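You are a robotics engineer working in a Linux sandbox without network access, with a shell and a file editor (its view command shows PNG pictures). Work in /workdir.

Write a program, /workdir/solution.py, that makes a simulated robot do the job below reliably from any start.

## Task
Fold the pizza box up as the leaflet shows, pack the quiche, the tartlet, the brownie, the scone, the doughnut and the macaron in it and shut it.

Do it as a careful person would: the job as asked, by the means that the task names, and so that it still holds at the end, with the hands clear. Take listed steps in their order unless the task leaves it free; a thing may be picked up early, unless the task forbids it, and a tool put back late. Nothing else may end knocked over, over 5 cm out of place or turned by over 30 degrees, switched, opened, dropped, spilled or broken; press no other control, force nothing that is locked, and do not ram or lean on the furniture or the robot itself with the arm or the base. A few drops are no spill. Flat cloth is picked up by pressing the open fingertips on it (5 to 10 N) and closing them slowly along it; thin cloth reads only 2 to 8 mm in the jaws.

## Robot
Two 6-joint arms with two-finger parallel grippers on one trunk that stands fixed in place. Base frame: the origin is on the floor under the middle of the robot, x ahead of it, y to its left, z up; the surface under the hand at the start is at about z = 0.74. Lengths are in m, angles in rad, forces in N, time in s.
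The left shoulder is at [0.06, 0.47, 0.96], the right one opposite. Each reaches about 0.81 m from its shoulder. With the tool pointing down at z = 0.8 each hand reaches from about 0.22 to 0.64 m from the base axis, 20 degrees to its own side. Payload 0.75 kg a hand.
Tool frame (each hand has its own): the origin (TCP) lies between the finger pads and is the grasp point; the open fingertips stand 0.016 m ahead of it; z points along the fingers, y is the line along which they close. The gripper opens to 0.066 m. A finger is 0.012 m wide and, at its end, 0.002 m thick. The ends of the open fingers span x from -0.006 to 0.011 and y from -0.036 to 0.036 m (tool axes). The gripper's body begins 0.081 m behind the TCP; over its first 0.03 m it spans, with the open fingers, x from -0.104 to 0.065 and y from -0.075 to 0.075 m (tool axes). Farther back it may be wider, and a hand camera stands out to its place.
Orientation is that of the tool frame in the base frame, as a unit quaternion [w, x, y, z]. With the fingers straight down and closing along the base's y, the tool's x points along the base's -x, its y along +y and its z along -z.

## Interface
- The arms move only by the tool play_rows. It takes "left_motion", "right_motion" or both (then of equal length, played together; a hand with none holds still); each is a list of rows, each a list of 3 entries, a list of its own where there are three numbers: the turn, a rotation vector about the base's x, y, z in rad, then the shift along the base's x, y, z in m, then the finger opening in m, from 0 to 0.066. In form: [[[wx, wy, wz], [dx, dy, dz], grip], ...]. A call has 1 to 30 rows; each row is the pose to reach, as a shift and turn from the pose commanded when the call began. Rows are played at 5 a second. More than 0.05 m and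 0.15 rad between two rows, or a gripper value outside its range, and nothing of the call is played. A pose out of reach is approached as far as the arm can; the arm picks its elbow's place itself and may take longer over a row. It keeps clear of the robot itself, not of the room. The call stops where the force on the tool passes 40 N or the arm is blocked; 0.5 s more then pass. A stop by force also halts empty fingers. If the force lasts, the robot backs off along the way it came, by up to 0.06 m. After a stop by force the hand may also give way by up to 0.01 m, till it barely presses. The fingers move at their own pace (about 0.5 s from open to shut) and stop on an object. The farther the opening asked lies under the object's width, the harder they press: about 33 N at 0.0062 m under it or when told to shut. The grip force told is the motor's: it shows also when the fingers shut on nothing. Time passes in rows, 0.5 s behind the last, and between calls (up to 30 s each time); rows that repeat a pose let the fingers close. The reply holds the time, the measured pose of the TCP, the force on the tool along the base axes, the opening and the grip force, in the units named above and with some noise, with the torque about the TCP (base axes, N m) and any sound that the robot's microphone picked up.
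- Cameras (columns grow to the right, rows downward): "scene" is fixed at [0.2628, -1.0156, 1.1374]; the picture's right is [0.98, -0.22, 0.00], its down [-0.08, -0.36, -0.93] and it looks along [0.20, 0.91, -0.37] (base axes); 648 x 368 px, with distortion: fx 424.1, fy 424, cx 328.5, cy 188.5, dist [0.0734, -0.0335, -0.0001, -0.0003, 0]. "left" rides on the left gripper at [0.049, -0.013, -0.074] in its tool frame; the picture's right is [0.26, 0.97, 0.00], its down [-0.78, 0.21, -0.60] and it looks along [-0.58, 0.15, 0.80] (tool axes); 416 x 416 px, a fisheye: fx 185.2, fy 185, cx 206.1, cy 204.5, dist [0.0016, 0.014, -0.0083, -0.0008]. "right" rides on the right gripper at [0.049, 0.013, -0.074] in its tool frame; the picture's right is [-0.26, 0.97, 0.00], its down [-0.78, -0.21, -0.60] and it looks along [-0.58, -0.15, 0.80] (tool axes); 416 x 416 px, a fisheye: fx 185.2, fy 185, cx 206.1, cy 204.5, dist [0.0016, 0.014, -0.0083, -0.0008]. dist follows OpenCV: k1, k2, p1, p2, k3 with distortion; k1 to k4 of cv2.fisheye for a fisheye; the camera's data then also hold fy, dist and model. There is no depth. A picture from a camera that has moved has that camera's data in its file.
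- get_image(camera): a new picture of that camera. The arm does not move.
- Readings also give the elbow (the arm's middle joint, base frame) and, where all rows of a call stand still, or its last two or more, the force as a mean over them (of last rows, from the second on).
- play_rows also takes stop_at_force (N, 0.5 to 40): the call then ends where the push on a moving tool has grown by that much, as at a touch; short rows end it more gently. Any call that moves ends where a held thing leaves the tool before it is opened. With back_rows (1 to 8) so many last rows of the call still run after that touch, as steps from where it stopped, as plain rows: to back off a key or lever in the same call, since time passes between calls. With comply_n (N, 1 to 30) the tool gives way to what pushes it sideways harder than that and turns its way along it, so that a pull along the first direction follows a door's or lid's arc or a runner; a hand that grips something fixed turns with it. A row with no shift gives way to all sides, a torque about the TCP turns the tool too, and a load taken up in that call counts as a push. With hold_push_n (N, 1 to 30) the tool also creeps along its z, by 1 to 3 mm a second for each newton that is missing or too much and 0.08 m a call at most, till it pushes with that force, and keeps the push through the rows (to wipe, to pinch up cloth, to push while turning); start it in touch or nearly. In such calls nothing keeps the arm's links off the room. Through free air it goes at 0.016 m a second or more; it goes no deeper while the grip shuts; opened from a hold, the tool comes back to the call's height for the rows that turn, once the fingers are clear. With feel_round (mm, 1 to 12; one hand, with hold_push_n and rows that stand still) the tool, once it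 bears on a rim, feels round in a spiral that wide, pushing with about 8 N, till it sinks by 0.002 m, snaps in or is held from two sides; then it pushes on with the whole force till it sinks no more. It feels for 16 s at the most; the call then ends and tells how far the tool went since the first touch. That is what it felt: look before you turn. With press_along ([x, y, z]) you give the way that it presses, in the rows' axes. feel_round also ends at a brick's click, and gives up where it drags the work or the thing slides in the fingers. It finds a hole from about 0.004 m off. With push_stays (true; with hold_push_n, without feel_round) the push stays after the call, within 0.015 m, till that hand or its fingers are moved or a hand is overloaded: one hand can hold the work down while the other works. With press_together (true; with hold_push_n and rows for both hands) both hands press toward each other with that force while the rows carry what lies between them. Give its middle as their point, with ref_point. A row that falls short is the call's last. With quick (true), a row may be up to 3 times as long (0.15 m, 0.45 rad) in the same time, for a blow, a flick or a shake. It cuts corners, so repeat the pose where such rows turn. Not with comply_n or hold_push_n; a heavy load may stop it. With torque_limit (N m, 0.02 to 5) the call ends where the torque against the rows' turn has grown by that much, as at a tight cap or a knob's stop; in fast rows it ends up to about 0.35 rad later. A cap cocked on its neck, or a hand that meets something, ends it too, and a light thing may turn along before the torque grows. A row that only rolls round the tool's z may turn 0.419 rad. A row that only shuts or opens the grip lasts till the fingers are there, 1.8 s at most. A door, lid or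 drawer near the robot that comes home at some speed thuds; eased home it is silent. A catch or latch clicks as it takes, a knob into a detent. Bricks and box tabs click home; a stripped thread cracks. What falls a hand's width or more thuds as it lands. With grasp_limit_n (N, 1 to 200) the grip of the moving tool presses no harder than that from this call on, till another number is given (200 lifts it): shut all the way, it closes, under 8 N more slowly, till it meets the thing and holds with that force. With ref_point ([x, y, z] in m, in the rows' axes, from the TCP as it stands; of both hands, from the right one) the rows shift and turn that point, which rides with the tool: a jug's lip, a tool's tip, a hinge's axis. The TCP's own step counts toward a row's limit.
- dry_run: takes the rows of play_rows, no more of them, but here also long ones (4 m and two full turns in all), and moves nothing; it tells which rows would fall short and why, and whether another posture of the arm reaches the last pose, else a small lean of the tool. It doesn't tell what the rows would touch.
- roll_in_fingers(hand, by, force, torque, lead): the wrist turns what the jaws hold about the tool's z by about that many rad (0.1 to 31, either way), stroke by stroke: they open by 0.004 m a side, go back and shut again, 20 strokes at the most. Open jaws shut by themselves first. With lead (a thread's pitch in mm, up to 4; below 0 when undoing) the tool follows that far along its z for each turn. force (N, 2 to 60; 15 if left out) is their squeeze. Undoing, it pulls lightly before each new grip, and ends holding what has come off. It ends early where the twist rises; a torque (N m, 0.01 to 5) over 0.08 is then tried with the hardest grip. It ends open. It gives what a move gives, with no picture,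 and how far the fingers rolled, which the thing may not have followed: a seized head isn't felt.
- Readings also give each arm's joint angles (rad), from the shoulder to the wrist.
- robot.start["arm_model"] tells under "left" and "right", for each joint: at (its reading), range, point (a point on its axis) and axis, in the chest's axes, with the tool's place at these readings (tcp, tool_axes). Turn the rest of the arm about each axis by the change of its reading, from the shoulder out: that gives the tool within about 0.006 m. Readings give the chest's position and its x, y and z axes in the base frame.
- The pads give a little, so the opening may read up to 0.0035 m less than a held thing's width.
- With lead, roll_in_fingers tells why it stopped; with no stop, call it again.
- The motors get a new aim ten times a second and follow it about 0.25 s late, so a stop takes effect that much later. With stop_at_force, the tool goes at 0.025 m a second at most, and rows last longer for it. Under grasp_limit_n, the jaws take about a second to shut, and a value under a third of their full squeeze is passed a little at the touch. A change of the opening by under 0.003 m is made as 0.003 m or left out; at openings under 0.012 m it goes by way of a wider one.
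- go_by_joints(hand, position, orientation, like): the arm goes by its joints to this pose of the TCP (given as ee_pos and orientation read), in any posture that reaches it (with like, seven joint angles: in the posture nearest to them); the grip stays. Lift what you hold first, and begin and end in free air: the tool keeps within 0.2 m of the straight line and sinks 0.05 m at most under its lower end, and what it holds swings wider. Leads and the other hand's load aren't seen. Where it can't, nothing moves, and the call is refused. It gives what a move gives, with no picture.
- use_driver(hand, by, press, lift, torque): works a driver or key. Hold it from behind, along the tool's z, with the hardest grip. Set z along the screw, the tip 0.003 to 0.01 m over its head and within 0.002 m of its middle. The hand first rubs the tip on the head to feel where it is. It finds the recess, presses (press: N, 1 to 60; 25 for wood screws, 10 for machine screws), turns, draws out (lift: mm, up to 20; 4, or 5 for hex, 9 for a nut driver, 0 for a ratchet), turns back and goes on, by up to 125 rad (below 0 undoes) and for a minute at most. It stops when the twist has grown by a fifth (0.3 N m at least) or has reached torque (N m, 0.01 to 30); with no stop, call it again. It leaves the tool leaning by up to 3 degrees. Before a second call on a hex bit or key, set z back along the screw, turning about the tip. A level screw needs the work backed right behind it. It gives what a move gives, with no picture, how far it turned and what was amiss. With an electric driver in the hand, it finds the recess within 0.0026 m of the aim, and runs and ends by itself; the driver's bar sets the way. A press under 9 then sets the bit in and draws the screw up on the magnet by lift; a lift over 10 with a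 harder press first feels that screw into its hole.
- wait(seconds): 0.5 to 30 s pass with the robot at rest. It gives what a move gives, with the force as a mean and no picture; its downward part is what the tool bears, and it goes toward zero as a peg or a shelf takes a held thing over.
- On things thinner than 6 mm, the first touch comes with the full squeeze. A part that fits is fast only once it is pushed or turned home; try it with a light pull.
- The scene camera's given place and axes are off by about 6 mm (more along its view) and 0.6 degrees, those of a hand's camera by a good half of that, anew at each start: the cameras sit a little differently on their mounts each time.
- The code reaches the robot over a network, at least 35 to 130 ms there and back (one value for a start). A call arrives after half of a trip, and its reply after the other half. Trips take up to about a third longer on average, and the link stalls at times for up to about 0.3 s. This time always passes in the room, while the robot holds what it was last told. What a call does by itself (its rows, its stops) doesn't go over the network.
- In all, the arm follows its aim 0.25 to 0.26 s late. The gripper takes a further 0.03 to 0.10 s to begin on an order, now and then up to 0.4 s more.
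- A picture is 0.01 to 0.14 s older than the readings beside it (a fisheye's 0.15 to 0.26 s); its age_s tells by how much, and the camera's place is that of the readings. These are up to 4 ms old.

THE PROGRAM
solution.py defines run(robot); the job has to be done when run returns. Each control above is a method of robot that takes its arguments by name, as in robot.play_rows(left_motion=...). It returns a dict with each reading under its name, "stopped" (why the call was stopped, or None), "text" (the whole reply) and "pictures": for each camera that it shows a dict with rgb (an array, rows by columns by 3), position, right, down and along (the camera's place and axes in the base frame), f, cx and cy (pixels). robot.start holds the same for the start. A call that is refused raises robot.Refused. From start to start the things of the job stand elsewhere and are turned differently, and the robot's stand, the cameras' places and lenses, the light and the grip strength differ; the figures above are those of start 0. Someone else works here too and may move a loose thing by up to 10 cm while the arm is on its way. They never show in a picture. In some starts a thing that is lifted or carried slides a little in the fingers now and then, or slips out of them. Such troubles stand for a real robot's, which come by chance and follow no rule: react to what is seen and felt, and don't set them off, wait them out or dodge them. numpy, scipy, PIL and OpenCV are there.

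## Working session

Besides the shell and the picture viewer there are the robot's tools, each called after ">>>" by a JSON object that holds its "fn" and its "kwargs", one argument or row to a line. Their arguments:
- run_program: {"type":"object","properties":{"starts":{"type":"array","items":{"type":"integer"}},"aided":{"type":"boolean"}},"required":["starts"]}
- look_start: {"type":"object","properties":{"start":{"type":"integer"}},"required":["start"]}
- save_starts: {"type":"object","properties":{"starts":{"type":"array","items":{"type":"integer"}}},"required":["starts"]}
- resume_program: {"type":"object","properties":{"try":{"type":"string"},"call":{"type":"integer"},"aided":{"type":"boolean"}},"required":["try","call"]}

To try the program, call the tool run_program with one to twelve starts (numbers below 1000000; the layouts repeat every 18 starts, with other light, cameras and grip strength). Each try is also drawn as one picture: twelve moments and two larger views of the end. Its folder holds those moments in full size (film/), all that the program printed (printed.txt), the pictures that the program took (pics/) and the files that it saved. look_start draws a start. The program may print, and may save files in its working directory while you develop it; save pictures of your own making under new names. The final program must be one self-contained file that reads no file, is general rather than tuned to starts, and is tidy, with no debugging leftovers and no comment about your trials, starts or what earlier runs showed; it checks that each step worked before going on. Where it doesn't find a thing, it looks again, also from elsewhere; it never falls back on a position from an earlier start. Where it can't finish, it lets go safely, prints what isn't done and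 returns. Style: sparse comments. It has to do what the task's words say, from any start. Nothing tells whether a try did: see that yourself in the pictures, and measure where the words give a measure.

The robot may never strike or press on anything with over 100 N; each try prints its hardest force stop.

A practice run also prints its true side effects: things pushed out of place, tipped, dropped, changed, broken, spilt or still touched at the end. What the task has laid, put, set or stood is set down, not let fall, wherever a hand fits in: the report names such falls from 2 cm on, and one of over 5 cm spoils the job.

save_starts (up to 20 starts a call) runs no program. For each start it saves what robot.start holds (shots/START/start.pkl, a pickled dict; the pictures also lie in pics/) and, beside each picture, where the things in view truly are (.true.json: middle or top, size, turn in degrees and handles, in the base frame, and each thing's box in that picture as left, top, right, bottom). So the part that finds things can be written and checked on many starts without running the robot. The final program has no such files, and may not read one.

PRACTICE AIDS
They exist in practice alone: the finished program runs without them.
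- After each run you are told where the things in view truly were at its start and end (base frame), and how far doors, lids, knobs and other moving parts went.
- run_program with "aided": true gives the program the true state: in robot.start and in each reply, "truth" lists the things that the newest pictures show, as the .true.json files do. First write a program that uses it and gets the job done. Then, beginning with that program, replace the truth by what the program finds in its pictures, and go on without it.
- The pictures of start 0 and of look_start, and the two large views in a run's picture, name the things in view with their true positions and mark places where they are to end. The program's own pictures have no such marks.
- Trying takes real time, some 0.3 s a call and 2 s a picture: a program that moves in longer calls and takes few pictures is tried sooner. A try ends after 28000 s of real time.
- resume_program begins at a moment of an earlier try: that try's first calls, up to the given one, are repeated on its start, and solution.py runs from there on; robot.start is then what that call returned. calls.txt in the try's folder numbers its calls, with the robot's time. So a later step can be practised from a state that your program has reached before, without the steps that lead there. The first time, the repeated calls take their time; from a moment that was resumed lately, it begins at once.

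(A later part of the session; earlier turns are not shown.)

```bash
cd /workdir && cat src/work.py
```

```text
PARKED = {h: frame(aim(-EZ, -EX), (0.28, -s * 0.33, 0.98)) for h, s in SIGN.items()}
PITCHES = np.arange(-0.6, 0.61, 0.15)
CORNER = 0.0049 * EX
SPANS = 0, 0.05, 0.13


def leaning(hand, point, tilt, spin=0.0):
    """Tool axes that lean away from the shoulder, with the jaws level and the camera underneath."""
    out = rz(spin) @ unit((point - SHOULDER[hand]) * [1, 1, 0])
    return aim(out * np.sin(tilt) - EZ * np.cos(tilt), -out)


def standing(R, point):
    """The tool pose that has the low edge of its fingertips at `point`."""
    return held(R, point, TIP - CORNER * np.clip(8 * R[2, 0], -1, 1))


def crowding(hand, busy, margin=0.04):
    """A penalty on a hand's pose for being near the poses `busy` of the other."""
    others = np.vstack([balls(OTHER[hand], T, OPEN) for T in busy])
    return lambda T: 30 * max(0, margin - gap(balls(hand, T, 0), others))


class Worker(Body):
    """Looking, choosing postures, holding and shifting the box, and trying again."""

    def __init__(self, robot):
        super().__init__(robot)
        self.unsure, self.food, self.placed = {}, {}, {}
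        self.board, self.slack, self.held, self.unsettled = None, 1.0, None, None

    def calibrate(self, view):
        if view.hand != 'scene':
            self.world.arrive(view.hand, view.q)
            arm = self.arm[view.hand]
            if min(arm.width, arm.grip) > 0.03 and arm.squeeze < 2:
                self.world.see_fingers(view, arm.width)
        return view

    def study(self, view, spans=SPANS):
        """Fit the box to a picture, also allowing that it has been moved; false if it isn't seen."""
        world = self.world
        self.calibrate(view)
        world.loosen()
        x, P = world.x, world.P
        best = 0.35, x, P, None
        tried = []  #dev
        for span in spans:
            world.x, world.P = x.copy(), P.copy()
            if span > 0.1:
                world.loosen(0.05, 0.2)
            score, settled = world.fit(view, self.unsure, span)
            tried.append((score, world.expected))  #dev
            score -= 1.5 * span + 0.01 * max(0, world.surprise(x, P) - 8)
            best = max(best, (score, world.x, world.P, settled), key=lambda k: k[0])
            if best[0] > 0.6:
                break
        _, world.x, world.P, settled = best
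        doubts = world.doubtful(view) - {*self.unsure, *WALL} if settled is not None and view.hand != 'scene' else ()
        if doubts:
            before, score = (world.x, world.P), world.agreement(view)
            world.x, world.P = world.x.copy(), world.P.copy()
            was = world.angles  #dev
            world.loosen(0.01, 0.02)
            if world.fit(view, {n: (world.angles[n], 0.3) for n in doubts})[0] < score + 0.05:
                world.x, world.P = before
            print('  doubts', {n: (round(np.degrees(was[n])), round(np.degrees(world.angles[n]))) for n in doubts})  #dev
        looked(self, view, tried, settled)  #dev
        self.unsure = {n: guess for n, guess in self.unsure.items() if n not in (settled or ())}
        return settled is not None

    def look(self, hand):
        """Check that the box is where the move was planned for."""
        before, view = self.world.get('box'), self.picture(hand)
        pinned = self.held or self.arm[OTHER[hand]].load.any()
        if not self.study(view, SPANS[:1] if pinned else SPANS):
            raise Trouble('the box is not seen')
        if np.abs((self.world.get('box') - before) * (1, 1, 0.12)).max() > 0.025:
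            raise Trouble('the box has moved')
        return view

    def glance(self, hand):
        """See what a move has done to the box."""
        self.world.loosen(0.01, 0.04)
        if not self.study(self.picture(hand)):
            self.survey()

    def expect(self, name, angle, spread=0.3):
        self.unsure[name] = angle, spread
        self.world.set_angle(name, angle, 0.01)

    def vantages(self, hands, point, distance=0.15, lean=0.5):
        """Poses to look at a point from, the easiest first."""
        poses = [(h, held(leaning(h, point, tilt, spin), point, distance * EZ), abs(tilt - lean) + 0.3 * abs(spin))
                 for h, tilt, spin in product(hands, (0.2, 0.55, 0.9), (0, -0.8, 0.8))]
        rated = [(self.cost(h, [T], margin=0.04, tips=0) + bias, h, T) for h, T, bias in poses]
        return [(h, T) for cost, h, T in sorted(rated, key=lambda k: k[0]) if cost < 3]

    def survey(self):
        """Look at the box from one side after another, till it and the creases last worked on are known."""
        frames, seen = self.world.frames(), False
        name = next(iter(self.unsure), 'base')
        point = apply(frames[name], vec(*np.mean(PANELS[name][3], 0), 0))
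        for hand in HANDS:
            self.clear(hand)
        for k, (hand, T) in enumerate(self.vantages(HANDS, point)[:4]):
            self.park(OTHER[hand])
            self.travel(hand, T, OPEN)
            seen |= self.study(self.picture(hand))
            if seen and (k or not self.unsure):
                break
        if not seen:
            for hand in HANDS:
                self.park(hand)
            self.discover([self.picture(c) for c in ('scene', 'right', 'left')])
        self.unsure = {}

    def discover(self, views):
        """Find the box anywhere before the robot, and the board."""
        world = self.world
        world.forget(world.at['box'], (0.42, -0.18, 0), 0.1)
        world.forget(world.at['box'], world.locate(views, 0.24), (0.02, 0.02, 0.05))
        if sum(self.study(view, (0, 0.08)) for view in views) < 2:
            raise Trouble('the box is not found')
        self.board = find_board(world, views)
        self.obstruct()

    def obstruct(self, *leave):
        """List what the hands have to keep off, besides the box."""
        self.food.update({name: (apply(self.world.box, point), 0.0) for name, point in self.placed.items()})
        ring = np.array([(np.cos(a), np.sin(a)) for a in np.arange(8) * np.pi / 4])
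        beyond_box = frame(ry(np.pi / 2), (0.6, -0.3, TABLE + 0.1)), np.array([(.1, -.25), (.1, .25), (-.1, .25), (-.1, -.25)])
        self.fixtures = [beyond_box, (self.board if self.food else raised(self.board, 0.026), BOARD)]
        self.fixtures += [(frame(p=p + k * PASTRIES[n][1] * EZ), ring * 0.027)
                          for n, (p, _) in self.food.items() if n not in leave for k in (0.3, 1)]

    def angle(self, *names):
        """The sum of these creases' angles, as seen."""
        if set(names) & set(self.unsure):
            self.survey()
        return sum(self.world.angles[n] for n in names)

    def attempt(self, what, done, action, tries):
        self.slack = 1.0
        for k in range(tries + 1):
            try:
                if done():
                    return True
                if k < tries:
                    tell(self, f'== {what}')  #dev
                    action()
            except (Trouble, ValueError, self.robot.Refused) as trouble:
                print(f'{what}: {trouble}')
                self.recover()
        return False

    def recover(self):
        for _ in range(2):
            try:
                return self.survey()
            except (Trouble, ValueError, self.robot.Refused) as trouble:
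                print(f'looking again: {trouble}')

    def clear(self, hand):
        """Let go and draw back, if the hand is down at the work."""
        arm = self.arm[hand]
        T = arm.pose
        if hand == 'right' and self.held:
            self.leave_side()
        elif T[2, 3] < TABLE + 0.07 or self.room(hand, [T], arm.width) < 0.005:
            with suppress(Trouble):
                wider = arm.width + 0.015 * (arm.grip > 0 or arm.width > 0.001)
                self.play(hand, [raised(T, 0.004)] * 6, [arm.grip] * 3 + [wider] * 3)
            with suppress(Trouble):
                self.play(hand, through([T, backed(T, 0.06), frame(p=(0, -0.02 * SIGN[hand], 0.03)) @ backed(T, 0.06)]))

    def park(self, hand):
        if np.linalg.norm(self.arm[hand].pose[:3, 3] - PARKED[hand][:3, 3]) > 0.04:
            self.travel(hand, PARKED[hand])

    def choose(self, options, path, bias, margin=0.004, **room):
        """The option (a hand, and more) whose path is easiest and clearest."""
        rated = []
        for option in sorted(options, key=lambda k: bias(*k)):
            if rated and bias(*option) > min(rated)[0]:
                break
            poses = path(*option)
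            rated.append((self.cost(option[0], poses, margin=margin, **room) + bias(*option), len(rated), option, poses))
        _, _, option, poses = min(rated)
        print('  chose', *[np.round(k, 2) if not isinstance(k, str) else k for k in option], f'cost {min(rated)[0]:.2f} strain {strain(option[0], poses):.2f}')  #dev
        if strain(option[0], poses) > 1.3:
            self.slack *= 0.5
            raise Trouble('out of reach')
        return option

    def bear_down(self, hand, T, force):
        self.play(hand, [T] * 4, loads=[wrench(T, -f * EZ) for f in np.linspace(2, force, 4)])
        arm = self.arm[hand]
        higher = apply(arm.pose, TIP)[2] - apply(T, TIP)[2]
        if abs(higher) > 0.003: print(f'  touch {higher * 1e3:.0f}')  #dev
        if higher < -0.012:
            raise Trouble('nothing is under the fingertips')
        if higher < -0.002:
            self.play(hand, [raised(T, max(higher, -0.008))] * 2, loads=wrench(T, -force * EZ))

    def lift_off(self, hand, height=0.08):
        T = self.arm[hand].goal
        self.play(hand, [raised(T, 0.002)] + line(T, raised(T, height)), free=True)

    def pin(self, hand, spots, busy):
        """Hold the box down with a fingertip, away from the poses `busy` of the other hand."""
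        def path(hand, spot, tilt):
            point = apply(self.world.box, (*spot, 0.001))
            T = standing(leaning(hand, point, tilt), point)
            return [raised(T, 0.06), raised(T, 0.006), T]

        crowded = crowding(hand, busy)
        how = self.choose(product([hand], spots, np.arange(0, 0.81, 0.1)), path,
                          lambda *k: abs(k[2] - 0.3) + crowded(path(*k)[2]), width=0)
        self.travel(hand, path(*how)[0], 0.0)
        self.look(hand)
        self.move(hand, path(*how)[1], exact=0.002)
        self.bear_down(hand, path(*how)[2], 15)
        tell(self, 'pinned', hand)  #dev

    def board_edge(self, x, lane):
        """The board's least y within `lane` of x."""
        corners = apply(self.board, np.c_[BOARD, np.zeros(4)])
        rim = np.vstack([np.linspace(a, b, 20) for a, b in zip(corners, np.roll(corners, 1, 0))])
        return rim[np.abs(rim[:, 0] - x) < lane, 1].min(initial=1.0)

    def put(self, near, far, y, room, heading=0.0):
        """See that the box is between two x, and at y but `room` short of the board; tells how often it was moved.

        Once it has a wall to be held by, it is also turned to `heading`.
        """
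        for moves in range(3):
            x0, y0, yaw = self.world.get('box')
            walls = [n for n in SIDES if self.angle(n) > 1.15]
            x, turn = np.clip(x0, near + 0.005, far - 0.005), heading if walls else yaw
            y1 = min(y, self.board_edge(x, (0.115 if len(walls) == 2 else 0.16) + 0.1 * abs(turn)) - room - 0.04 * abs(turn))
            if (np.abs([x0 - x, y0 - y1 - 0.002, yaw - turn]) < self.slack * vec(0.012, 0.017, 0.1)).all():
                return moves
            stops = [(x0, min(y0, y1), yaw), (x, min(y0, y1), turn), (x, y1, turn)]
            boxes = [frame(rz(a), (x, y, TABLE + CARD / 2)) for x, y, a in stops]
            self.park('left')
            self.pull(walls, boxes) if walls else self.drag(boxes)
            self.world.forget(self.world.at['box'], stops[-1], (0.02, 0.02, 0.1))
            tell(self, f'put at {np.round(stops[-1], 3)}', 'right')  #dev
            self.glance('right')
        return 3

    def drag(self, boxes):
        """Slide the flat blank through these poses under a fingertip."""
        self.pin('right', [(np.clip(0.36 - boxes[0][0, 3], -0.02, 0.04), 0)], [PARKED['left']])
        hold = inv(self.world.box) @ self.arm['right'].goal
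        poses = through([box @ hold for box in [self.world.box] + boxes], 0.012)
        self.play('right', poses, loads=[wrench(T, -12 * EZ) for T in poses])
        self.lift_off('right')

    def pull(self, walls, boxes):
        """Slide the box through these poses by one of its side walls."""
        self.play('right', through(self.take_side(walls, boxes), 0.01, 0.04), free=True)
        self.leave_side()

    def take_side(self, walls, boxes, spots=(0,), busy=(PARKED['left'],)):
        """Grip a side wall from above; tells the tool's poses for the box as it lies and as in `boxes`."""
        def path(hand, wall, v, c, pitch):
            first, hold = [held(rx(pitch) @ aim(-EZ, c * EY), vec(u if wall == 'side+' else -u, v, 0.028))
                           for u in (0.0965 + 0.04 * np.cos(self.world.angles[wall]), 0.0965)]
            return [raised(self.world.box @ first, 0.05)] + [box @ hold for box in [self.world.box] + boxes]

        crowded = crowding('right', busy, 0.022)
        how = self.choose(product(['right'], walls, spots, (-1, 1), PITCHES), path,
                          lambda *k: 1.5 * abs(k[4]) + 5 * abs(k[2]) + crowded(path(*k)[1]), margin=-1)
        self.travel('right', path(*how)[0], 0.04)
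        self.look('right')
        poses = path(*how)[1:]
        self.play('right', [raised(path(*how)[0], -0.02), poses[0]], free=True)
        self.play('right', poses[:1] * 3, 0.0, grasp_limit_n=20)
        self.held = how[1], self.world.angles[how[1]]
        self.world.set_angle(how[1], 1.56, 0.02)
        self.world.loosen(0.004)
        return poses

    def leave_side(self):
        T, (wall, angle), self.held = self.arm['right'].goal, self.held, None
        self.world.set_angle(wall, angle, 0.05)
        self.play('right', [T] * 3 + line(T, raised(T, 0.07)), 0.04)
```

```bash
cd /workdir && cat src/job.py
```

```text
ROLLING = 0.365, 0.385, -0.14, 0.17, -0.15
WALL_SHAPES = [((front, top, inner), (0.15, 0.15, 0.15 if inner > 0.1 else 0.05)) for front in (0, 0.35, 0.7, 1.05)
               for top, inner in ((0, 0), (0.38, 0.02), (0.75, 0.05), (0.89, 0.41), (1.06, 0.84))]
WALL_SHAPES += [((1.57, 1.4, 1.74), (0.15,) * 3)]
# The back wall's and the lid's angles, the upper fingertip's distance from their crease, the hand's tilt and its opening.
SWEEP = [(0.3, 0.2, 0.165, 1.05, 0), (1.0, 0.2, 0.15, 1.05, 0), (1.1, 0.2, 0.06, 1.1, 0),
         (1.25, 0.2, 0.005, 1.15, 0), (1.55, 0.2, 0.005, 1.2, 0),
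         (1.57, 0.35, 0.056, 1.15, OPEN), (1.57, 0.93, 0.06, 0.78, OPEN), (1.57, 1.13, 0.06, 0.65, OPEN)]
LID_SHAPES = [((1.53, 1.64, 1.49), (0.03,) * 3), ((1.52, 1.47, 1.52), (0.05,) * 3)]
LID_SHAPES += [((back, lid, 1.05), (0.15,) * 3) for back, lid in product((0.3, 0.65, 1.0), (0, 0.3, 0.6, 0.9))]
LID_SHAPES += [((1.35, lid, flap), (0.12, 0.15, 0.15)) for lid, flap in product((0.75, 1.1), (0.55, 1.05))]


class Job(Packer):
    """The steps of the job, each with its test."""

    def __init__(self, robot):
        super().__init__(robot)
        self.touch_ups, self.catches = dict.fromkeys(HINGES, 0), dict.fromkeys(HINGES, 0)

    def fold(self, name, want, hold=0):
        flat = Fold(self, name, 'right', 1, 0, 0).flat
        self.park('left')
        how = self.choose(product(['right'], (-1, 1), PITCHES, SPOTS[name.strip('+-')]),
                          lambda *k: Fold(self, name, *k).path(want),
                          lambda hand, c, pitch, s: abs(pitch) * (8 if flat else 0.7) + 3 * abs(s),
                          skip=[n for n in NAMES if name in lineage(n)], width=0.04)
        effort = 2.5 * (self.catches[name] % 3) * (self.world.angles[name] < 0.1)
        self.catches[name] += flat
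        Fold(self, name, *how).bend(want, hold, effort)

    def side(self, name):
        self.put(*((0.402, 0.42) if name == 'side-' else (0.37, 0.41)), -0.21, 0.23)
        self.fold(name, 2.53 + 0.06 * self.touch_ups[name], 3)
        self.touch_ups[name] += self.angle(name) > 1.2

    def ear(self, name):
        self.put(0.385, 0.4, -0.21, 0.23)

        def at(hand, *k):
            return ear_pose(self.world, name, *k)

        def path(*k):
            return [at(*k, first, 0.045)[0]] + [at(*k, angle)[0] for angle in (first, 1.5, 3)]

        first = min(0, self.world.angles[name]) - 0.3
        for hand in HANDS:
            self.park(hand)
        how = self.choose(product(['right'], (-1, 1), PITCHES, (0, 0.15, -0.15, 0.3, -0.3)), path,
                          lambda hand, c, pitch, roll: 0.8 * abs(pitch) + 1.5 * abs(roll),
                          skip=[name, 'side' + name[-1]], width=0.04)
        hand = how[0]
        self.pin(OTHER[hand], [(0, 0.04), (0, 0.07)] if name[0] == 'b' else [(0, 0.19), (-0.05, 0.19), (0.05, 0.19)], path(*how))
        self.travel(hand, *at(*how, first, 0.045))
        self.look(hand)
        self.move(hand, *at(*how, first), exact=0.003)
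        self.expect(name, 1.57)
        for angles in np.split(np.linspace(first + 0.1, 3, 24), 3):
            self.play(hand, *zip(*[at(*how, a) for a in angles]), grasp_limit_n=15)
            tell(self, f'ear {np.degrees(angles[-1]):.0f}', hand)  #dev
            if self.miss(hand) > 0.014:
                raise Trouble('the ear is in the way')
        poses, widths = zip(*[at(*how, a, 0, True) for a in np.r_[np.linspace(3, 1.2, 14)[1:], 1.2]],
                            at(*how, 1.2, 0.02, True), at(*how, 1.2, 0.05))
        self.play(hand, poses, (self.arm[hand].grip,) + widths[:-1], free=True)
        self.lift_off(OTHER[hand])
        self.glance(hand)

    def work_wall(self, plan, s=-0.06):
        """Hold a side upright as a stop for the front wall, and bring the left hand to the second state of the plan."""
        def states():
            return plan(*[self.world.angles[n] for n in WALL])

        def path(hand, c, pitch):
            return [straddle(self.world.crease('front', s), c, pitch, state)[0] for state in states()[::2]]

        for hand in HANDS:
            self.park(hand)
        how = self.choose(product(['left'], (-1, 1), np.arange(-0.6, 0.61, 0.1)), path, lambda *k: abs(k[2]), margin=-1)
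        _, c, pitch = how
        self.take_side(['side-'], [], (-0.04, -0.055), path(*how))
        self.play('right', [raised(self.arm['right'].goal, 0.001)] * 2, grasp_limit_n=200)
        self.travel('left', *straddle(self.world.crease('front', s), c, pitch, states()[0])[:2])
        self.look('left')
        at = partial(straddle, self.world.crease('front', s), c, pitch)
        self.move('left', *at(states()[1])[:2], exact=0.002)
        return at, states()[1:]

    def follow(self, at, states, firm):
        """Take the left hand's fingertips through these states."""
        for a, b in zip(states, states[1:]):
            self.play('left', *zip(*[at(a + t * (b - a)) for t in (1 / 3, 2 / 3, 1)]), firm=firm, grasp_limit_n=200)
            tell(self, f'step (w{at(b)[1] * 1e3:.0f})', 'left')  #dev
            if self.miss('left') > 0.018:
                raise Trouble('the card does not give way')

    def raise_front(self):
        """Tip the box up by its side, so that a fingertip gets under the flat front wall."""
        self.put(0.365, 0.385, -0.165, 0.23, -0.15)
        at, states = self.work_wall(raising)
        T = self.arm['right'].goal
        self.play('right', [T, raised(T, 0.01), raised(T, 0.02)])
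        tell(self, 'tipped', HANDS)  #dev
        self.follow(at, states[:2], 0)
        self.play('right', [raised(T, 0.01), T, T])
        tell(self, 'down', HANDS)  #dev
        for name, angle, spread in zip(WALL, (0.9, 0.6, 0.05), (0.3, 0.3, 0.1)):
            self.expect(name, angle, spread)
        with suppress(Trouble):
            self.follow(at, states[1:-8], 0)
            self.follow(at, states[1:][-9:], 0.5)
            self.take(self.robot.wait(seconds=6))
        away = (-0.028, 0.058), (-0.02, 0.07), (-0.005, 0.078), (0.012, 0.082), (0.03, 0.085), (0.05, 0.09)
        self.play('left', [at(jaws(vec(*p), 0.3))[0] for p in away], free=True)
        self.leave_side()

    def roll_in(self):
        self.put(*ROLLING)
        at, states = self.work_wall(rolling)
        self.expect('front', 0.9)
        self.follow(at, states, 0.6)
        self.pinch_wall(at)
        self.unsure = {}
        for name, angle, spread in zip(WALL, (1.55, 1.3, 1.85), (0.04, 0.2, 0.2)):
            self.world.set_angle(name, angle, spread)
        self.leave_side()
        self.seat_tabs()
        self.park('right')
        if self.clicks() < 2:
            self.play('left', *zip(*[at(state)[:2] for state in states[::-1]]))
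        self.lift_off('left', 0.06)

    def seat_tabs(self):
        """While the left hand holds the wall shut, the right one presses with its fingertips' edge across the top."""
        def path(hand, c, lean, pitch):
            R = rx(lean) @ ry(pitch) @ rz(-0.8) @ aim(-EZ, c * EY)
            return [self.world.box @ held(R, vec(0.077, 0.0945, z)) for z in (0.09, 0.064, 0.055)]

        how = self.choose(product(['right'], (-1, 1), (0.45, 0.6), (0.3, 0.45)), path,
                          lambda hand, c, lean, pitch: 2 * lean - pitch, margin=0.015, width=0, skip=NAMES)
        self.travel('right', path(*how)[0], 0.0)
        self.look('right')
        self.move('right', path(*how)[1], exact=0.0015)
        self.bear_down('right', path(*how)[2], 12)
        tell(self, 'on wall', 'right')  #dev
        top, low = self.arm['right'].goal, raised(self.arm['left'].pose, -0.003)
        # The pads' friction holds the inner wall up, so they drag down, twist and ease.
        for force, twist, squeeze in ((18, 0, 12), (26, 0.12, 12), (26, 0.12, 5)):
            if self.clicks() < 2:
                self.play('right', [top] * 2, loads=wrench(top, -force * EZ))
                poses = [low @ frame(ry(k * twist * np.sign(low[0, 0]))) for k in (0, 1, 0, 1, 0)]
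                self.play('left', poses, 0.0, wrench(low, -12 * EZ), grasp_limit_n=squeeze)
                tell(self, f'drag {force}', HANDS)  #dev
        self.play('left', [self.arm['left'].pose] * 3, 0.03)
        self.play('right', [top] * 3, loads=wrench(top, -28 * EZ))
        tell(self, 'home', HANDS)  #dev
        self.lift_off('right', 0.04)

    def pinch_wall(self, at):
        """Shut the left hand on the rolled wall; rocking it helps the tabs over the base."""
        def pose(tilt, w):
            return at(jaws(vec(0.0015 + 0.03 * max(0, -tilt), 0.022), tilt, w=w))[0]

        arm, widths = self.arm['left'], np.repeat([0.022, 0.016, 0.008], 2)
        for _ in range(3):
            self.play('left', [pose(tilt, 0.026) for tilt in (0.05, -0.03, -0.12, -0.12)], 0.026, firm=0.3, grasp_limit_n=200)
            self.play('left', [pose(-0.12, max(w, 0.013)) for w in widths], widths)
            tell(self, 'closed', 'left')  #dev
            for tilt in (-0.06, 0, 0.06, 0.12, 0.18, 0.24):
                if arm.width > 0.0093:
                    self.play('left', [pose(tilt, arm.width)] * 3, 0.0)
                    tell(self, f'rock {tilt}', 'left')  #dev
            if 0.006 < arm.width <= 0.0093:
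                break
        if not 0.006 < arm.width < 0.012:
            raise Trouble('the inner wall does not close')
        self.play('left', [pose(0, arm.width)] * 4, 0.0, grasp_limit_n=12)
        tell(self, 'light', 'left')  #dev

    def hold_wall(self, force, leans=(0.6,)):
        """Press the left hand's open fingertips on the top of the front wall."""
        def path(hand, lean):
            return [self.world.box @ standing(rx(-lean) @ aim(-EZ, EY), vec(0, 0.098, z)) for z in (0.09, 0.061, 0.0525)]

        self.park('right')
        how = self.choose(product(['left'], leans), path, lambda hand, lean: lean, margin=0.018, skip=NAMES)
        self.travel('left', path(*how)[0], OPEN)
        self.look('left')
        self.move('left', path(*how)[1], exact=0.0015)
        self.bear_down('left', path(*how)[2], 10)
        self.play('left', [self.arm['left'].goal] * 2, loads=wrench(self.arm['left'].goal, -force * EZ))
        tell(self, 'on wall', 'left')  #dev

    def press_home(self):
        if not self.put(*ROLLING):
            self.hold_wall(28, (0.3, 0.4, 0.5, 0.6))
            self.lift_off('left', 0.06)

    def clicks(self):
        return ' '.join(self.sounds).count('click')

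    def read(self, names, shapes, odds, spots, views=()):
        """Tell a chain of creases' shape from behind and from before."""
        views = list(views)
        for hand in HANDS:
            self.clear(hand)
        for hand, spot in zip(('right', 'left'), spots):
            self.travel(hand, self.vantages([hand], apply(self.world.box, spot))[0][1], OPEN)
            views.append(self.calibrate(self.picture(hand)))
        self.world.loosen(0.01, 0.04)
        score = self.world.fit_shapes(views, names, shapes, odds)
        print('  shapes', *[k for i, k in enumerate(self.world.leads['shapes']) if i == 0 or np.abs(np.subtract(k, self.world.leads['shapes'][0])[1:]).max() > 7][:2])  #dev
        looked(self, views[-1], [(score, self.world.expected)], ())  #dev
        if score < 0.5:
            raise Trouble(f'the {names[0]} wall is not made out')
        self.unsure = {}

    def wall_locked(self):
        def odds(front, top, inner):
            rests = min(front, top, inner) > -0.2 and (top + inner > 2.8 if front > 1.3 else top + inner < 2.3)
            return 20 * (front > 1.3 and self.clicks() >= 2) - 1000 * (not rests)

        self.read(WALL, WALL_SHAPES, odds, [(0, 0.08, 0.03), (0, 0.06, 0.03)])
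        if self.angle('front') < 1.4:
            self.sounds = []
        return self.clicks() >= 2

    def front_wall(self):
        self.touch_ups['front'] += self.angle('front') > 1.4
        if self.angle('front') > 1.4 and self.touch_ups['front'] % 2 == 0:
            self.press_home()
        elif self.angle('top', 'inner') > 0.3:
            self.roll_in()
        else:
            self.raise_front()

    def wing(self, name):
        self.put(*((0.41, 0.425, -0.13, 0.15) if name == 'wing-' else (0.39, 0.42, -0.09, 0.15, -0.5)))
        self.fold(name, 3.1)
        self.touch_ups[name] += 0.5 * (self.angle(name) > 1.35)

    def flap(self, name):
        self.put(0.375, 0.425, -0.14, 0.15)
        self.fold(name, 1.92 + 0.1 * self.touch_ups[name])
        self.touch_ups[name] += self.angle(name) > 0.7

    def over_lid(self, c, pitch, point, roll, w=0.0):
        return finger(self.world.crease('back'), c, pitch, *point, roll, w)

    def lift_lid(self):
        """Crease the back wall by lifting the lid at its flap, so that a finger fits under it."""
        def at(hand, c, pitch, shape=None, out=0.0):
            back, lid, flap = [self.world.angles[n] for n in LID]
            back, lid = (back, lid) if shape is None else shape
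            return self.over_lid(c, pitch, on_flap(back, lid, flap, 0.018 + out, 0), back + lid + flap - np.pi / 2)

        self.put(*PACKING)
        self.hold_wall(12)
        top, end = (1.05, 0.25), (0.22, 0.05)
        how = self.choose(product(['right'], (-1, 1), PITCHES), lambda *k: [at(*k, out=0.05), at(*k), at(*k, top), at(*k, end)],
                          lambda hand, c, pitch: abs(pitch), margin=-1)
        self.travel('right', at(*how, out=0.05), 0.04)
        self.look('right')
        self.move('right', at(*how), exact=0.003)
        self.play('right', [self.arm['right'].goal] * 7, 0.0, grasp_limit_n=12)
        tell(self, 'gripped', 'right')  #dev
        if self.arm['right'].width < 0.001:
            raise Trouble('the flap is not held')
        shapes = np.vstack([np.linspace([self.world.angles[n] for n in LID[:2]], top, 15)[1:], np.linspace(top, end, 10)[1:]])
        poses, away = [at(*how, shape) for shape in shapes], [at(*how, end, out) for out in (0, 0, 0, 0.02, 0.04, 0.06)]
        self.expect('back', 0.25, 0.2)
        self.expect('lid', 0, 0.1)
        self.play('right', poses)
        tell(self, 'lifted', 'right')  #dev
        self.play('right', away, 0.04, free=True)
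        self.lift_off('left')
        self.glance('right')

    def swing_lid(self):
        """Sweep the lid up from behind and stand the back wall, till the right hand's fingers hold both."""
        def at(hand, c, pitch, stage, out=0.0):
            back, lid, r, tilt, w = stage
            return self.over_lid(c, pitch, np.maximum(on_lid(back, lid, r + out, 0.001), (-1, 0.005)), -tilt, w), w

        back, lid = [self.world.angles[n] for n in LID[:2]]
        if back + lid < 1.3:
            first = back - 0.15, lid, 0.178, np.interp(back + lid, [0.35, 0.65], [0.88, 1.05]), 0
            stages = [first] + [stage for stage in SWEEP if stage[0] + stage[1] > back + lid or stage[2] < 0.1]
        else:
            first = np.clip(back - 0.4, 0.3, 0.9), 0.2, 0.005, 0.95, 0
            stages = [first] + SWEEP[3:]
        how = self.choose(product(['right'], (-1, 1), PITCHES), lambda *k: [at(*k, stage)[0] for stage in stages],
                          lambda hand, c, pitch: 2 * abs(pitch), margin=-1)
        T = at(*how, first)[0]
        far, near = [at(*how, first, out)[0] if back + lid < 1.3 else backed(T, out - 0.02) for out in (0.07, 0.037)]
        self.travel('right', raised(far, 0.03), 0.0)
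        self.move('right', near, exact=0.003)
        self.move('right', T)
        for a, b in zip(stages, stages[1:]):
            if b is stages[-1]:
                T = self.arm['left'].goal
                self.play('left', [raised(T, 0.003)] + line(T, frame(p=(0, 0.06, 0.06)) @ T), free=True)
            self.play('right', *zip(*[at(*how, stage) for stage in np.linspace(a, b, 9)[1:]]), firm=0.5)
            tell(self, f'lid {np.degrees(b[0]):.0f} {np.degrees(b[1]):.0f}', 'right')  #dev
            if self.miss('right') > 0.018:
                raise Trouble('the lid is stuck')
        self.world.set_angle('back', 1.55, 0.05)
        self.world.set_angle('lid', max(1.05, back + lid - 1.5), 0.08)

    def reach_lid(self):
        """Bring the left hand over the lid's front edge; tells its poses by the state of its fingertips."""
        def path(hand, c, pitch):
            return [straddle(self.world.crease('back'), c, pitch, state)[0] for state in states]

        states = pressing(0.9), tucking(1.25, self.world.angles['flap'] - 0.2), tucking(1.37, 1.95), pressing(1.6)
        _, c, pitch = self.choose(product(['left'], (-1, 1), PITCHES), path, lambda hand, c, pitch: abs(pitch), margin=-1)

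        def at(state):
            return straddle(self.world.crease('back'), c, pitch, state)

        self.travel('left', *at(jaws(vec(-0.228, 0.15), -0.65))[:2])
        shown, met = self.world.tally(self.look('left'))
        print('  lid edges', met['lid'] + met['flap'], shown['lid'] + shown['flap'])  #dev
        if self.world.angles['back'] < 1.35 or met['lid'] + met['flap'] < 0.25 * (shown['lid'] + shown['flap']):
            raise Trouble('the lid is not where it should be')
        T, w, _ = at(pressing(self.world.angles['lid'] - 0.15))
        here = self.arm['left'].goal
        self.play('left', through([here, raised(here, 0.06), raised(T, 0.025), T]), w, free=True)
        return at

    def tuck(self, at):
        """Take the lid over from the right hand with the left, and guide the flap in behind the front wall."""
        flap = self.world.angles['flap']
        self.move('left', *at(tucking(1.25, flap - 0.2))[:2], step=0.01, exact=0.002)
        tell(self, 'on lid', HANDS)  #dev
        self.follow(at, [tucking(1.25, a, push=(a - flap) / (1.9 - flap)) for a in np.linspace(flap, 1.9, 4)], 0.5)
        for name, angle, spread in zip(LID, (1.55, 1.27, 1.85), (0.05, 0.05, 0.1)):
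            self.world.set_angle(name, angle, spread)
        self.look('left')
        self.follow(at, [tucking(1.25, 1.9), tucking(1.31, 1.95), tucking(1.37, 1.95), tucking(1.42, 1.9, 0.018, 0.6)], 0.5)
        self.follow(at, [tucking(1.42, 1.9, 0.018, 0.6), pressing(1.42)], 0)
        self.world.set_angle('lid', 1.43, 0.05)
        self.expect('flap', 1.35, 0.4)
        self.look('left')
        if self.world.angles['flap'] < 1.3:
            raise Trouble('the flap is outside')

    def shut(self):
        ajar = self.angle('back', 'lid') > 2.85
        if not ajar:
            if self.angle('back', 'lid') < 0.1:
                return self.lift_lid()
            if self.angle('flap') < 0.55:
                raise Trouble('the flap has opened out too far to be tucked in')
            if self.angle('back', 'lid') < 1.6:
                self.put(*PACKING)
            if self.angle('back', 'lid') < 2.6:
                self.hold_wall(12)
        try:
            if not ajar:
                self.swing_lid()
            at = self.reach_lid()
            if not ajar:
                self.tuck(at)
            self.follow(at, [pressing(lid, force) for lid, force in ((1.42, 2), (1.52, 4), (1.61, 7))], 0)
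            self.take(self.robot.wait(seconds=15))
        except Trouble as trouble:
            print(f'shutting the lid: {trouble}')
        self.leave_lid()

    def leave_lid(self):
        """Take both hands out of the lid's way, so that it shows whether it stays shut."""
        self.unsure = {}
        for name, angle in zip(LID, LID_SHAPES[0][0]):
            self.world.set_angle(name, angle, 0.05)
        with suppress(Trouble):
            self.move('right', backed(raised(self.arm['right'].goal, 0.01), 0.08))
        with suppress(Trouble):
            self.move('left', raised(self.arm['left'].goal, 0.1), step=0.01)
        self.travel('right', frame(p=(0, -0.1, 0.03)) @ PARKED['right'])
        self.park('left')
        self.take(self.robot.wait(seconds=15))

    def lid_shut(self):
        def odds(back, lid, flap):
            return 10 * (back + lid > 3.05)

        if self.angle('back', 'lid') > 1.3:
            views = [self.picture('scene')]
            self.world.fit_shapes(views, LID, LID_SHAPES, odds)
            middle = apply(inv(self.world.box) @ self.world.frames()['lid'], vec(*np.mean(PANELS['lid'][3], 0), 0))
            self.read(LID, LID_SHAPES, odds, [middle, (0, 0.09, 0.05)], views)
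        return self.angle('back', 'lid') > 3.05

    def begin(self):
        pictures = self.robot.start['pictures']
        self.discover([self.view(pictures[c], c) for c in ('scene', 'right', 'left')])

    def steps(self):
        """Each step's name, its test, its action and the tries that it is given."""
        def crease(name, least, action):
            def done():
                return self.angle(name) > least - 0.04 * self.touch_ups[name]

            return f'folding the {name}', done, partial(action, name), 16

        return [('finding the box', lambda: self.board is not None, self.begin, 3),
                *[crease(name, 1.48, self.side) for name in SIDES],
                *[crease(name, 1.42, self.ear) for name in EARS],
                ('locking the front wall', self.wall_locked, self.front_wall, 10),
                crease('flap', 0.96, self.flap),
                *[crease(name, 1.48, self.wing) for name in ('wing-', 'wing+')],
                ('folding the back wall', lambda: self.angle('back', 'lid') > 0.14, self.lift_lid, 6),
                *[(f'packing the {name}', partial(self.packed, name), partial(self.pack, name), 5) for name in PASTRIES],
                ('shutting the lid', self.lid_shut, self.shut, 5)]

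    def work(self):
        """Go through the steps till one can't be done; tells which are left."""
        left = list(dropwhile(lambda step: self.attempt(*step), self.steps()))
        for action, hand in product((self.clear, self.park), HANDS):
            with suppress(Trouble, self.robot.Refused):
                action(hand)
        return [what for what, *_ in left]
```

```bash
cd /workdir && cat src/fold.py
```

```text
FLAT = 0.36
LENGTH = {'side': 0.0496, 'wing': 0.0418, 'flap': 0.0416}
SPOTS = {'side': (0, -0.03, 0.03, -0.06, 0.06), 'wing': (-0.01, -0.04, 0.02), 'flap': (0, -0.03, 0.03)}


def along(a):
    return vec(np.cos(a), np.sin(a))


def outward(a):
    return vec(np.sin(a), -np.cos(a))


def finger(F, c, pitch, x, z, roll, w):
    """The tool across the crease F, with the low corner of its inner fingertip at (x, z); c tells which way round it is."""
    R = ry(-roll) @ rx(pitch) @ aim(-EZ, c * EY)
    return F @ held(R, vec(x, 0, z), TIP - np.clip(c * pitch * 10, -1, 1) * CORNER - c * w / 2 * EY)


class Fold:
    """One fingertip holds the card down inside a crease while the other bends the panel beyond it."""

    def __init__(self, job, name, hand, c, pitch, s):
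        self.job, self.name, self.hand, self.c, self.pitch, self.s = job, name, hand, c, pitch, s
        self.arm, self.length, self.floor = job.arm[hand], LENGTH[name.strip('+-')], 0.0
        self.update()

    def update(self):
        world = self.job.world
        self.F, self.rest = world.crease(self.name, self.s), world.angles[self.name]
        self.flat = self.rest < FLAT
        self.start = max(0, self.rest - 0.07) if self.flat else self.rest

    def at(self, a, z, roll, w):
        return finger(self.F, self.c, self.pitch, -a, z + self.floor, roll, w)

    def tip(self, w):
        return TIP - self.c * w / 2 * EY

    def bear(self, a, states, force, grips=None, drag=0.0, **options):
        """Play (roll, opening) states with the inner fingertip pressing; then take its height as the card's."""
        arm, poses = self.arm, [self.at(a, CARD / 2, *k) for k in states]
        widths = [w for _, w in states]
        loads = [wrench(T, -f * EZ - drag * self.F[:3, 0], self.tip(w))
                 for T, f, w in zip(poses, np.broadcast_to(force, len(poses)), widths)]
        self.job.play(self.hand, poses, widths if grips is None else grips, loads, **options)
        higher = apply(arm.pose, self.tip(arm.width))[2] - apply(poses[-1], self.tip(widths[-1]))[2]
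        self.floor, arm.wanted = np.clip(self.floor + higher, -0.005, 0.005), arm.q

    def inside(self):
        """How far the inner fingertip is from the crease."""
        return -apply(inv(self.F) @ self.arm.pose, self.tip(self.arm.width))[0]

    def plan(self, want, a=None):
        """The inner fingertip's distance from the crease, the angle that can be reached, and (roll, opening) by angle."""
        length, start = self.length, self.start
        a = a or min(0.0605 - length * np.cos(start), length + 0.004)
        most = min(0.87, np.arcsin(min(1, 0.026 / a)))

        def edge(t):
            return vec(a, -CARD / 2) + length * along(t) + 0.0015 * outward(t)

        def state(t):
            roll = min(max(np.interp(t, angles, stuck), 0.65 * (t - start - 0.6)), most)
            w = edge(t) @ along(roll) if t - roll < np.pi / 2 else (0.0015 + a * np.sin(t)) / np.sin(t - roll)
            return roll, min(OPEN, w)

        # While the edge sticks to the outer pad, the hand has to roll along with it.
        up, angles = edge(start)[1] + 0.0025 * self.flat, np.linspace(start, np.pi, 80)
        edges = vec(a, -CARD / 2) + (length * along(angles.clip(0, 2)) + 0.0015 * outward(angles.clip(0, 2))).T
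        rolls = np.arctan2(edges[:, 1], edges[:, 0]) - np.arcsin((up / np.linalg.norm(edges, axis=1)).clip(-1, 1))
        stuck = np.maximum.accumulate(rolls)
        locked = angles[(stuck > most) & (angles - most < 1.05)]
        return a, min(want, *locked, most + np.arccos(max(-1, (0.003 - a * np.cos(most)) / length))), state

    def path(self, want):
        a, end, state = self.plan(want)
        return [self.at(a, 0.06, 0, OPEN)] + [self.at(a, 0, *state(t)) for t in np.linspace(self.start, end, 6)]

    def catch(self, a, w, press):
        """Find the roll at which the outer fingertip skims the table, and shut on the card's edge."""
        job, arm, roll, wide = self.job, self.arm, -0.045, min(OPEN, w + 0.005)
        for _ in range(3):
            job.move(self.hand, self.at(a, 0.009, roll, wide), wide, exact=0.0015)
            self.bear(a, [(roll, wide)] * 3, [1, 4, 6])
            self.bear(a, [(roll, x) for x in (wide, wide, w + 0.002, w, w)], press, [wide] + [0] * 4, grasp_limit_n=6)
            tell(job, f'catch {roll:.3f} floor {self.floor * 1e3:.1f} (w{w * 1e3:.0f}) a{self.inside() * 1e3:.0f}', self.hand)  #dev
            if arm.squeeze > 3 and arm.width > self.length - 0.003:
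                return roll
            roll += 0.015 if self.inside() < a - 0.0025 else -0.015
            self.bear(a, [(roll, x) for x in np.linspace(arm.width + 0.003, wide, 3)], [6, 3, 0])
            job.move(self.hand, self.at(a, 0.03, roll, wide))
            job.look(self.hand)
            self.update()
        raise Trouble('the edge slips from the finger')

    def bend(self, want, hold, effort):
        """One stroke; `effort` adds newtons to the press and the squeeze that lift a flat panel by its edge."""
        job, hand, arm, press = self.job, self.hand, self.arm, 27
        job.travel(hand, self.at(self.plan(want)[0], 0.035 + 0.03 * np.sin(self.rest), 0, OPEN), OPEN)
        job.look(hand)
        self.update()
        a, end, state = self.plan(want)
        last, w, below = self.start, state(self.start)[1], 0
        if self.flat:
            below = self.catch(a, w, press + effort) - state(last)[0]
            a, end, state = self.plan(self.start + 1, np.clip(self.inside(), 0.002, a))
        else:
            job.move(hand, self.at(a, 0.008, 0, OPEN), exact=0.0015)
            self.bear(a, [(0, OPEN)] * 3, [1, 4, 6])
            self.bear(a, [(0, x) for x in (OPEN, w + 0.002, w)], press, [OPEN, w, w - 0.005], grasp_limit_n=6)
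        # A side that is nipped flat bends its ears outward.
        holding, narrowest = True, max(0.0125, state(want)[1] - 0.002) if 'side' in self.name else 0.0
        while holding and last < end - 0.05:
            if self.flat and last == self.start:
                angles, squeeze = last + vec(0.03, 0.06, 0.07, 0.07), 6
            elif self.flat:
                # The more the hand rolls, the more its own press shuts the jaws.
                angles = np.r_[last, np.linspace(last, last + 0.31, 22 if last < 0.2 else 9)]
                squeeze = np.interp(last - self.start, [0.07, 0.38, 0.69], [15 + effort, 9 + effort, 5])
            else:
                angles = np.linspace(last, min(end, last + 0.55), 7)[1:]
                squeeze = np.interp(last - state(last)[0], [0.8, 1.2], [5, 20])
            states, last = [(r + below, x) for r, x in map(state, angles)], angles[-1]
            nip = 0.002 if angles[0] - states[0][0] > 0.95 else 0.016 if self.flat else 0.008
            self.expect(last)
            grips = [max(narrowest, min(x - nip, max(arm.grip, arm.width - 0.002))) for _, x in states]
            drag = 10 * (self.flat and last < 1.2)
            self.bear(a, states, press + effort * (last < 0.8), grips, drag, grasp_limit_n=float(squeeze))
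            tell(job, f'bend {np.degrees(last):.0f} r{states[-1][0]:.2f} (w{states[-1][1] * 1e3:.0f}) a{self.inside() * 1e3:.0f}', hand)  #dev
            holding = arm.squeeze > 3 or arm.width > states[-1][1] - 0.012
        if not holding:
            self.expect(angles[0])
        elif hold and last > 2.2:
            self.bear(a, states[-1:] * 4, press, max(narrowest, states[-1][1] - 0.008))
            tell(job, 'nipped', hand)  #dev
            job.take(job.robot.wait(seconds=hold))
        self.release(max(0, state(last)[0]), last > 1.6)
        job.glance(hand)

    def expect(self, bent):
        """Where the panel should spring back to."""
        self.job.expect(self.name, max(self.rest, 0.55 * (bent - 0.26)), 0.3 if bent > 0.6 else 0.1)

    def release(self, roll, unroll):
        """Ease off before the jaws open, so that the inner fingertip doesn't dig into the card."""
        a, w, end = self.inside(), self.arm.width, 0 if unroll else roll
        self.floor = max(self.floor, -0.002)
        self.job.play(self.hand, [self.at(a, z, roll, w) for z in (0.001, 0.003, 0.006)])
        states = np.linspace((0.006, roll, min(OPEN, self.arm.width + 0.003)), (0.006, end, OPEN), 8)
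        if self.flat:
            # So near the crease a fingertip can stick; standing it up while low levers it out.
            states, end = [*states[1::2], *[(0.003, r, OPEN) for r in np.linspace(roll, -0.07, 9).clip(0)]], 0
        away = [self.at(a + 0.006 * end, 0.025, end, OPEN), self.at(a, 0.065, 0, OPEN), self.at(a + 0.05, 0.09, 0, OPEN)]
        away = [self.at(a, 0.009, end, OPEN), away[0]] + through(away)
        self.job.play(self.hand, [self.at(a, *k) for k in states] + away, [k[2] for k in states] + [OPEN] * len(away), free=True)


def on_inner(front, top, inner, r):
    """A point on the outer face of the inner wall, seen along the front crease."""
    a = front + top + inner
    return 0.05 * along(front) + 0.007 * along(front + top) + r * along(a) + 0.0015 * outward(a)


def on_lid(back, lid, r, off=0.0):
    """A point on the outer face of the lid, or `off` it, seen along the back crease."""
    return 0.05 * along(back) + r * along(back + lid) + (0.0015 + off) * outward(back + lid)


def on_flap(back, lid, flap, r, off=0.0015):
    return on_lid(back, lid, 0.1935, -0.0015) + r * along(back + lid + flap) + off * outward(back + lid + flap)


def jaws(outer, tilt, push=(0, 0), w=OPEN):
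    """Both fingertips and their pushes, from the outer one, seen along the front crease."""
    return np.array([outer, outer + w * vec(-np.cos(tilt), np.sin(tilt)), push, (0, 0)])


def straddle(F, c, pitch, state):
    """The tool's pose, opening and load for such a state."""
    outer, inner, *pushes = state
    w = np.linalg.norm(inner - outer)
    T = finger(F, c, pitch, *inner, -np.arctan2(inner[1] - outer[1], outer[0] - inner[0]), w)
    return T, w, sum(wrench(T, F[:3, :3] @ vec(f[0], 0, f[1]), TIP + side * c * w / 2 * EY) for f, side in zip(pushes, (1, -1)))


def raising(front0, top, inner):
    """The outer fingertip goes under the inner wall's edge, stands the front wall up and creases its top."""
    def scoop(front):
        lean = np.interp(front, [0.5, 1.2], [0.42, 0.62])
        curl = np.clip(front / 0.28, 0, 1) * np.minimum(0.15 + 0.4 * vec(top, inner), 0.25)
        shape = front, top + curl[0], inner + curl[1]
        edge, a = on_inner(*shape, 0.0473), sum(shape)
        d = min((edge[1] - 0.002) / np.cos(lean), np.interp(front, [0.1, 0.5], [0.025, 0.019]))
        tip = edge - d * (vec(np.sin(lean), np.cos(lean)) if a < np.pi / 2 - lean else along(a))
        push = outward(a) * np.interp(front, [0, 0.26, 1.2], [0, 2, 2.5]) + along(a) * np.interp(front, [0.15, 0.3], [2, 0])
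        return jaws(tip, lean, -push)

    def crease(t):
        i = inner + 0.2
        return jaws(on_inner(1.56, t, i, np.interp(t, [0.3, 1.0], [0.027, 0.022])), 0.7, -7 * outward(1.56 + t + i))

    x, z = np.maximum(on_inner(front0, top, inner, 0.0473) - (0, 0.02), (-1, 0.002))
    states = [jaws(vec(x + out, z + up), 0.42) for out, up in ((0.012, 0.05), (0.012, 0), (-0.011, 0))]
    states += [scoop(f) for f in (0.12, 0.2, 0.3, 0.5, 0.75, 1.0, 1.2) if f > front0]
    return states + [crease(t) for t in np.linspace(top + 0.15, max(1.45, top + 0.5), 6)]


def rolling(front0, top0, inner0):
    """One fingertip backs the front wall while the other rolls the inner wall over and down."""
    def state(front, top, inner, bend=1.0, back=0.0):
        a, r = front + top + inner, np.interp(top + inner, [1.2, 1.6], [0.025, 0.031])
        tip = on_inner(front, top, inner, r) + back * outward(a)
        low = np.interp(top + inner, [1.3, 2.2, 3.14], [0.036, 0.03, 0.023])
        d = tip - low * along(front) - 0.0015 * outward(front)
        tilt = np.arctan2(d[1], -d[0])
        push = -outward(a) * bend * 0.12 / r
        backing = -outward(front) * max(0, 0.12 - tip[0] * push[1] + tip[1] * push[0]) / low * (tilt < 0.8)
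        return np.array([tip + min(OPEN, np.linalg.norm(d)) * along(-min(tilt, 0.8)), tip, backing, push])

    if front0 > 1.4:
        return [jaws(vec(0.011, z), 0.05, w=0.03) for z in (0.08, 0.024)]
    states = [state(front0, top0, inner0, 0, 0.015)]
    states.insert(0, states[0] + [(0, 0.05), (0, 0.05), (0, 0), (0, 0)])
    states += [state(front0 + k * (1.47 - front0), top0 + 0.15 * k, inner0 + 0.08 * k, 0.5 * k) for k in np.linspace(0, 1, 5)]
    first = min(top0 + inner0 + 0.23, 1.85)
    for both in np.linspace(first + 0.17, 2.55, max(2, round((2.55 - first) / 0.17))):
        top = np.interp(both, [first, 1.9, 3.14], [min(top0 + 0.15, 1.4), 1.4, 1.55])
        states.append(state(np.interp(both, [2, 2.9], [1.47, 1.55]), top, both - top))
    return states


def tucking(lid, flap, r=0.028, push=1.0):
    """One fingertip on the lid and the other on its flap, seen along the back crease."""
    back = np.pi / 2
    return np.array([on_lid(back, lid, 0.166), on_flap(back, lid, flap, r), -outward(back + lid) * 2 * push,
                     -outward(back + lid + flap) * 0.16 / r * push])


def pressing(lid, force=2.0):
    """One fingertip on the lid and the other clear of the front wall."""
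    tip = on_lid(np.pi / 2, lid, 0.166)
    return np.array([tip, tip - (0.058, 0.014), (0, -force), (0, 0)])


def ear_pose(world, name, c, pitch, roll, angle, up=0.0, returning=False):
    """The pose and opening with one fingertip behind the side wall and the other on its ear."""
    sx, sy = (1 if name[-1] == '+' else -1), (1 if name[0] == 'f' else -1)
    R = ry(sx * roll) @ rx(pitch) @ aim(-EZ, c * EY)
    side = 1.58 if returning else np.interp(angle, [1.3, 2.0], [world.angles['side' + name[-1]], 1.55])
    u = 0.046 * np.sin(angle) - 0.008 * np.clip(1.8 - angle, 0, 1)
    v = 0.046 * np.cos(angle) + 0.009 - np.interp(angle, [1.6, 2.8], [0, 0.004])
    w = np.clip(u + (0.002 if returning else np.interp(angle, [1.4, 2.0], [0.02, 0.002])), 0.002, OPEN)
    point = vec(sx * (0.0965 + 0.042 * np.cos(side) - u), sy * (0.098 + v), 0.042 * np.sin(side) + u * np.cos(side) + up)
    return world.box @ held(R, point, TIP - 0.016 * EZ - sx * np.sign(R[0, 1]) * w / 2 * EY), w
```

```bash
cd /workdir && cat rec.py replay.py; ps aux | grep rec.py | head; cat /tmp/bash_jobs.1000/8a8f26102aa7/stdout | tail
```

```text
# record tracker-level operations of a logged run
import sys,pickle,types,copy,os,numpy as np
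def record(run):
    d=f'/workdir/runs/{run}'
    M=types.ModuleType('M'); exec(compile(open(d+'/solution.py').read(),'old','exec'),M.__dict__)
    log=pickle.load(open(d+'/log.pkl','rb'))
    M.tell=M.looked=M.spotted=M.print=lambda *a,**k:None
    class R:
        Refused=type('Refused',(Exception,),{}); start=log[0][2]; k=0
        def __getattr__(s,n):
            def call(**kw):
                if s.k+1>=len(log) or log[s.k+1][0]!=n:
                    if n=='go_by_joints' and s.k+1<len(log): raise R.Refused()
                    raise StopIteration
                s.k+=1; return log[s.k][2]
            return call
    r=R(); ops=[]; depth=[0]; B=M.Job(r); views=[]
    def arms(): return {h:dict(q=a.q.copy(),way=a.way.copy(),read=a.read.copy(),width=a.width,grip=a.grip,squeeze=a.squeeze) for h,a in B.arm.items()}
    def hook(cls,name,make):
        f=getattr(cls,name)
        def g(self,*a,**k):
            if not depth[0]: ops.append((name,r.k,make(*a,**k)))
            depth[0]+=1
            try: return f(self,*a,**k)
            finally: depth[0]-=1
        setattr(cls,name,g)
    for n in ('set_angle','forget','loosen'): hook(M.World,n,lambda *a,**k:(a,k))
    hook(M.Worker,'study',lambda v,spans=M.SPANS:(v.idx,spans,dict(B.unsure)))
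    hook(M.Worker,'calibrate',lambda v:(v.idx,))
    hook(M.World,'fit_shapes',lambda vs,names,shapes,odds:([v.idx for v in vs],names,B.clicks()))
    f=M.Body.view
    def view(self,cam,camera):
        v=f(self,cam,camera); v.idx=len(views); views.append(1); ops.append(('view',r.k,(cam,camera,arms()))); return v
    M.Body.view=view
    f2=M.Worker.attempt
    def attempt(self,what,*a):
        ops.append(('step',r.k,what)); return f2(self,what,*a)
    M.Worker.attempt=attempt
    try: B.work()
    except (StopIteration,RuntimeError): pass
    truth={k:{t['name']:t for t in e[2].get('truth',[])} for k,e in enumerate(log)}
    os.makedirs('/workdir/ops',exist_ok=True)
    pickle.dump((log[0][2],ops,truth),open(f'/workdir/ops/{run}.pkl','wb'))
    print(run,r.k,len(log)-1,flush=True)
if __name__=='__main__':
    from multiprocessing import Pool
    Pool(2).map(record,sys.argv[1:],1)
import sys,glob,os,json,pickle,types,numpy as np
from PIL import Image
def load(extra=()):
    src=''.join(open(f'/workdir/src/{n}.py').read() for n in ['base','model','track','food','arm','work','fold','pack','job','devlog'])
    M=types.ModuleType('M'); exec(compile(src,'all','exec'),M.__dict__)
    M.tell=M.looked=M.spotted=lambda *a,**k:None
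    return M
def pictures(run):
    d=f'/workdir/runs/{run}'
    calls=[l.split() for l in open(d+'/calls.txt')]
    gi=[int(c[0]) for c in calls if c[3]=='get_image']
    pics=sorted((p for p in glob.glob(d+'/pics/*.png') if not os.path.basename(p).startswith('000_')),key=lambda p:int(os.path.basename(p).split('_')[0]))
    return dict(zip(gi,pics))
def cam(p):
    c=json.load(open(p[:-4]+'.json')); c['rgb']=np.array(Image.open(p).convert('RGB')); return c
class Fake:
    Refused=RuntimeError
def body(M,run,call):
    import base64
    first,states=pickle.load(open(f'/workdir/runs/{run}/states.pkl','rb'))
    log=pickle.load(open(f'/workdir/runs/{run}/log.pkl','rb'))
    B=M.thaw(M.Job,Fake(),base64.b64encode(pickle.dumps((call,states[call]))))
    start=log[0][2]
    B.given={h:M.inv(M.tool_frame(start,h))@M.camera_frame(start['pictures'][h]) for h in M.HANDS}
    return B,log
def view(M,B,p,width=0.066):
    c=cam(p); h=os.path.basename(p)[:-4].split('_')[1]
    if h!='scene':
        a=B.arm[h]; a.read=M.camera_frame(c)@M.inv(B.given[h]); q=M.ik(h,a.read); a.way=np.sign(q-a.q)*0.5; a.q=q; a.width=a.grip=width; a.squeeze=0
        o=B.arm[M.OTHER[h]]; o.read=M.PARKED[o.hand]; o.q=M.ik(o.hand,o.read)
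    return B.view(c,h)
agent    18700  0.0  0.0   4320  2680 ?        S    07:36   0:00 grep rec.py
121_start23 726 726
121_start24 734 734
121_start26 832 832
121_start27 814 814
121_start53 803 803
121_start32 974 974
124_start21 822 822
124_start22 745 745
124_start25 718 718
124_start28 727 727
```

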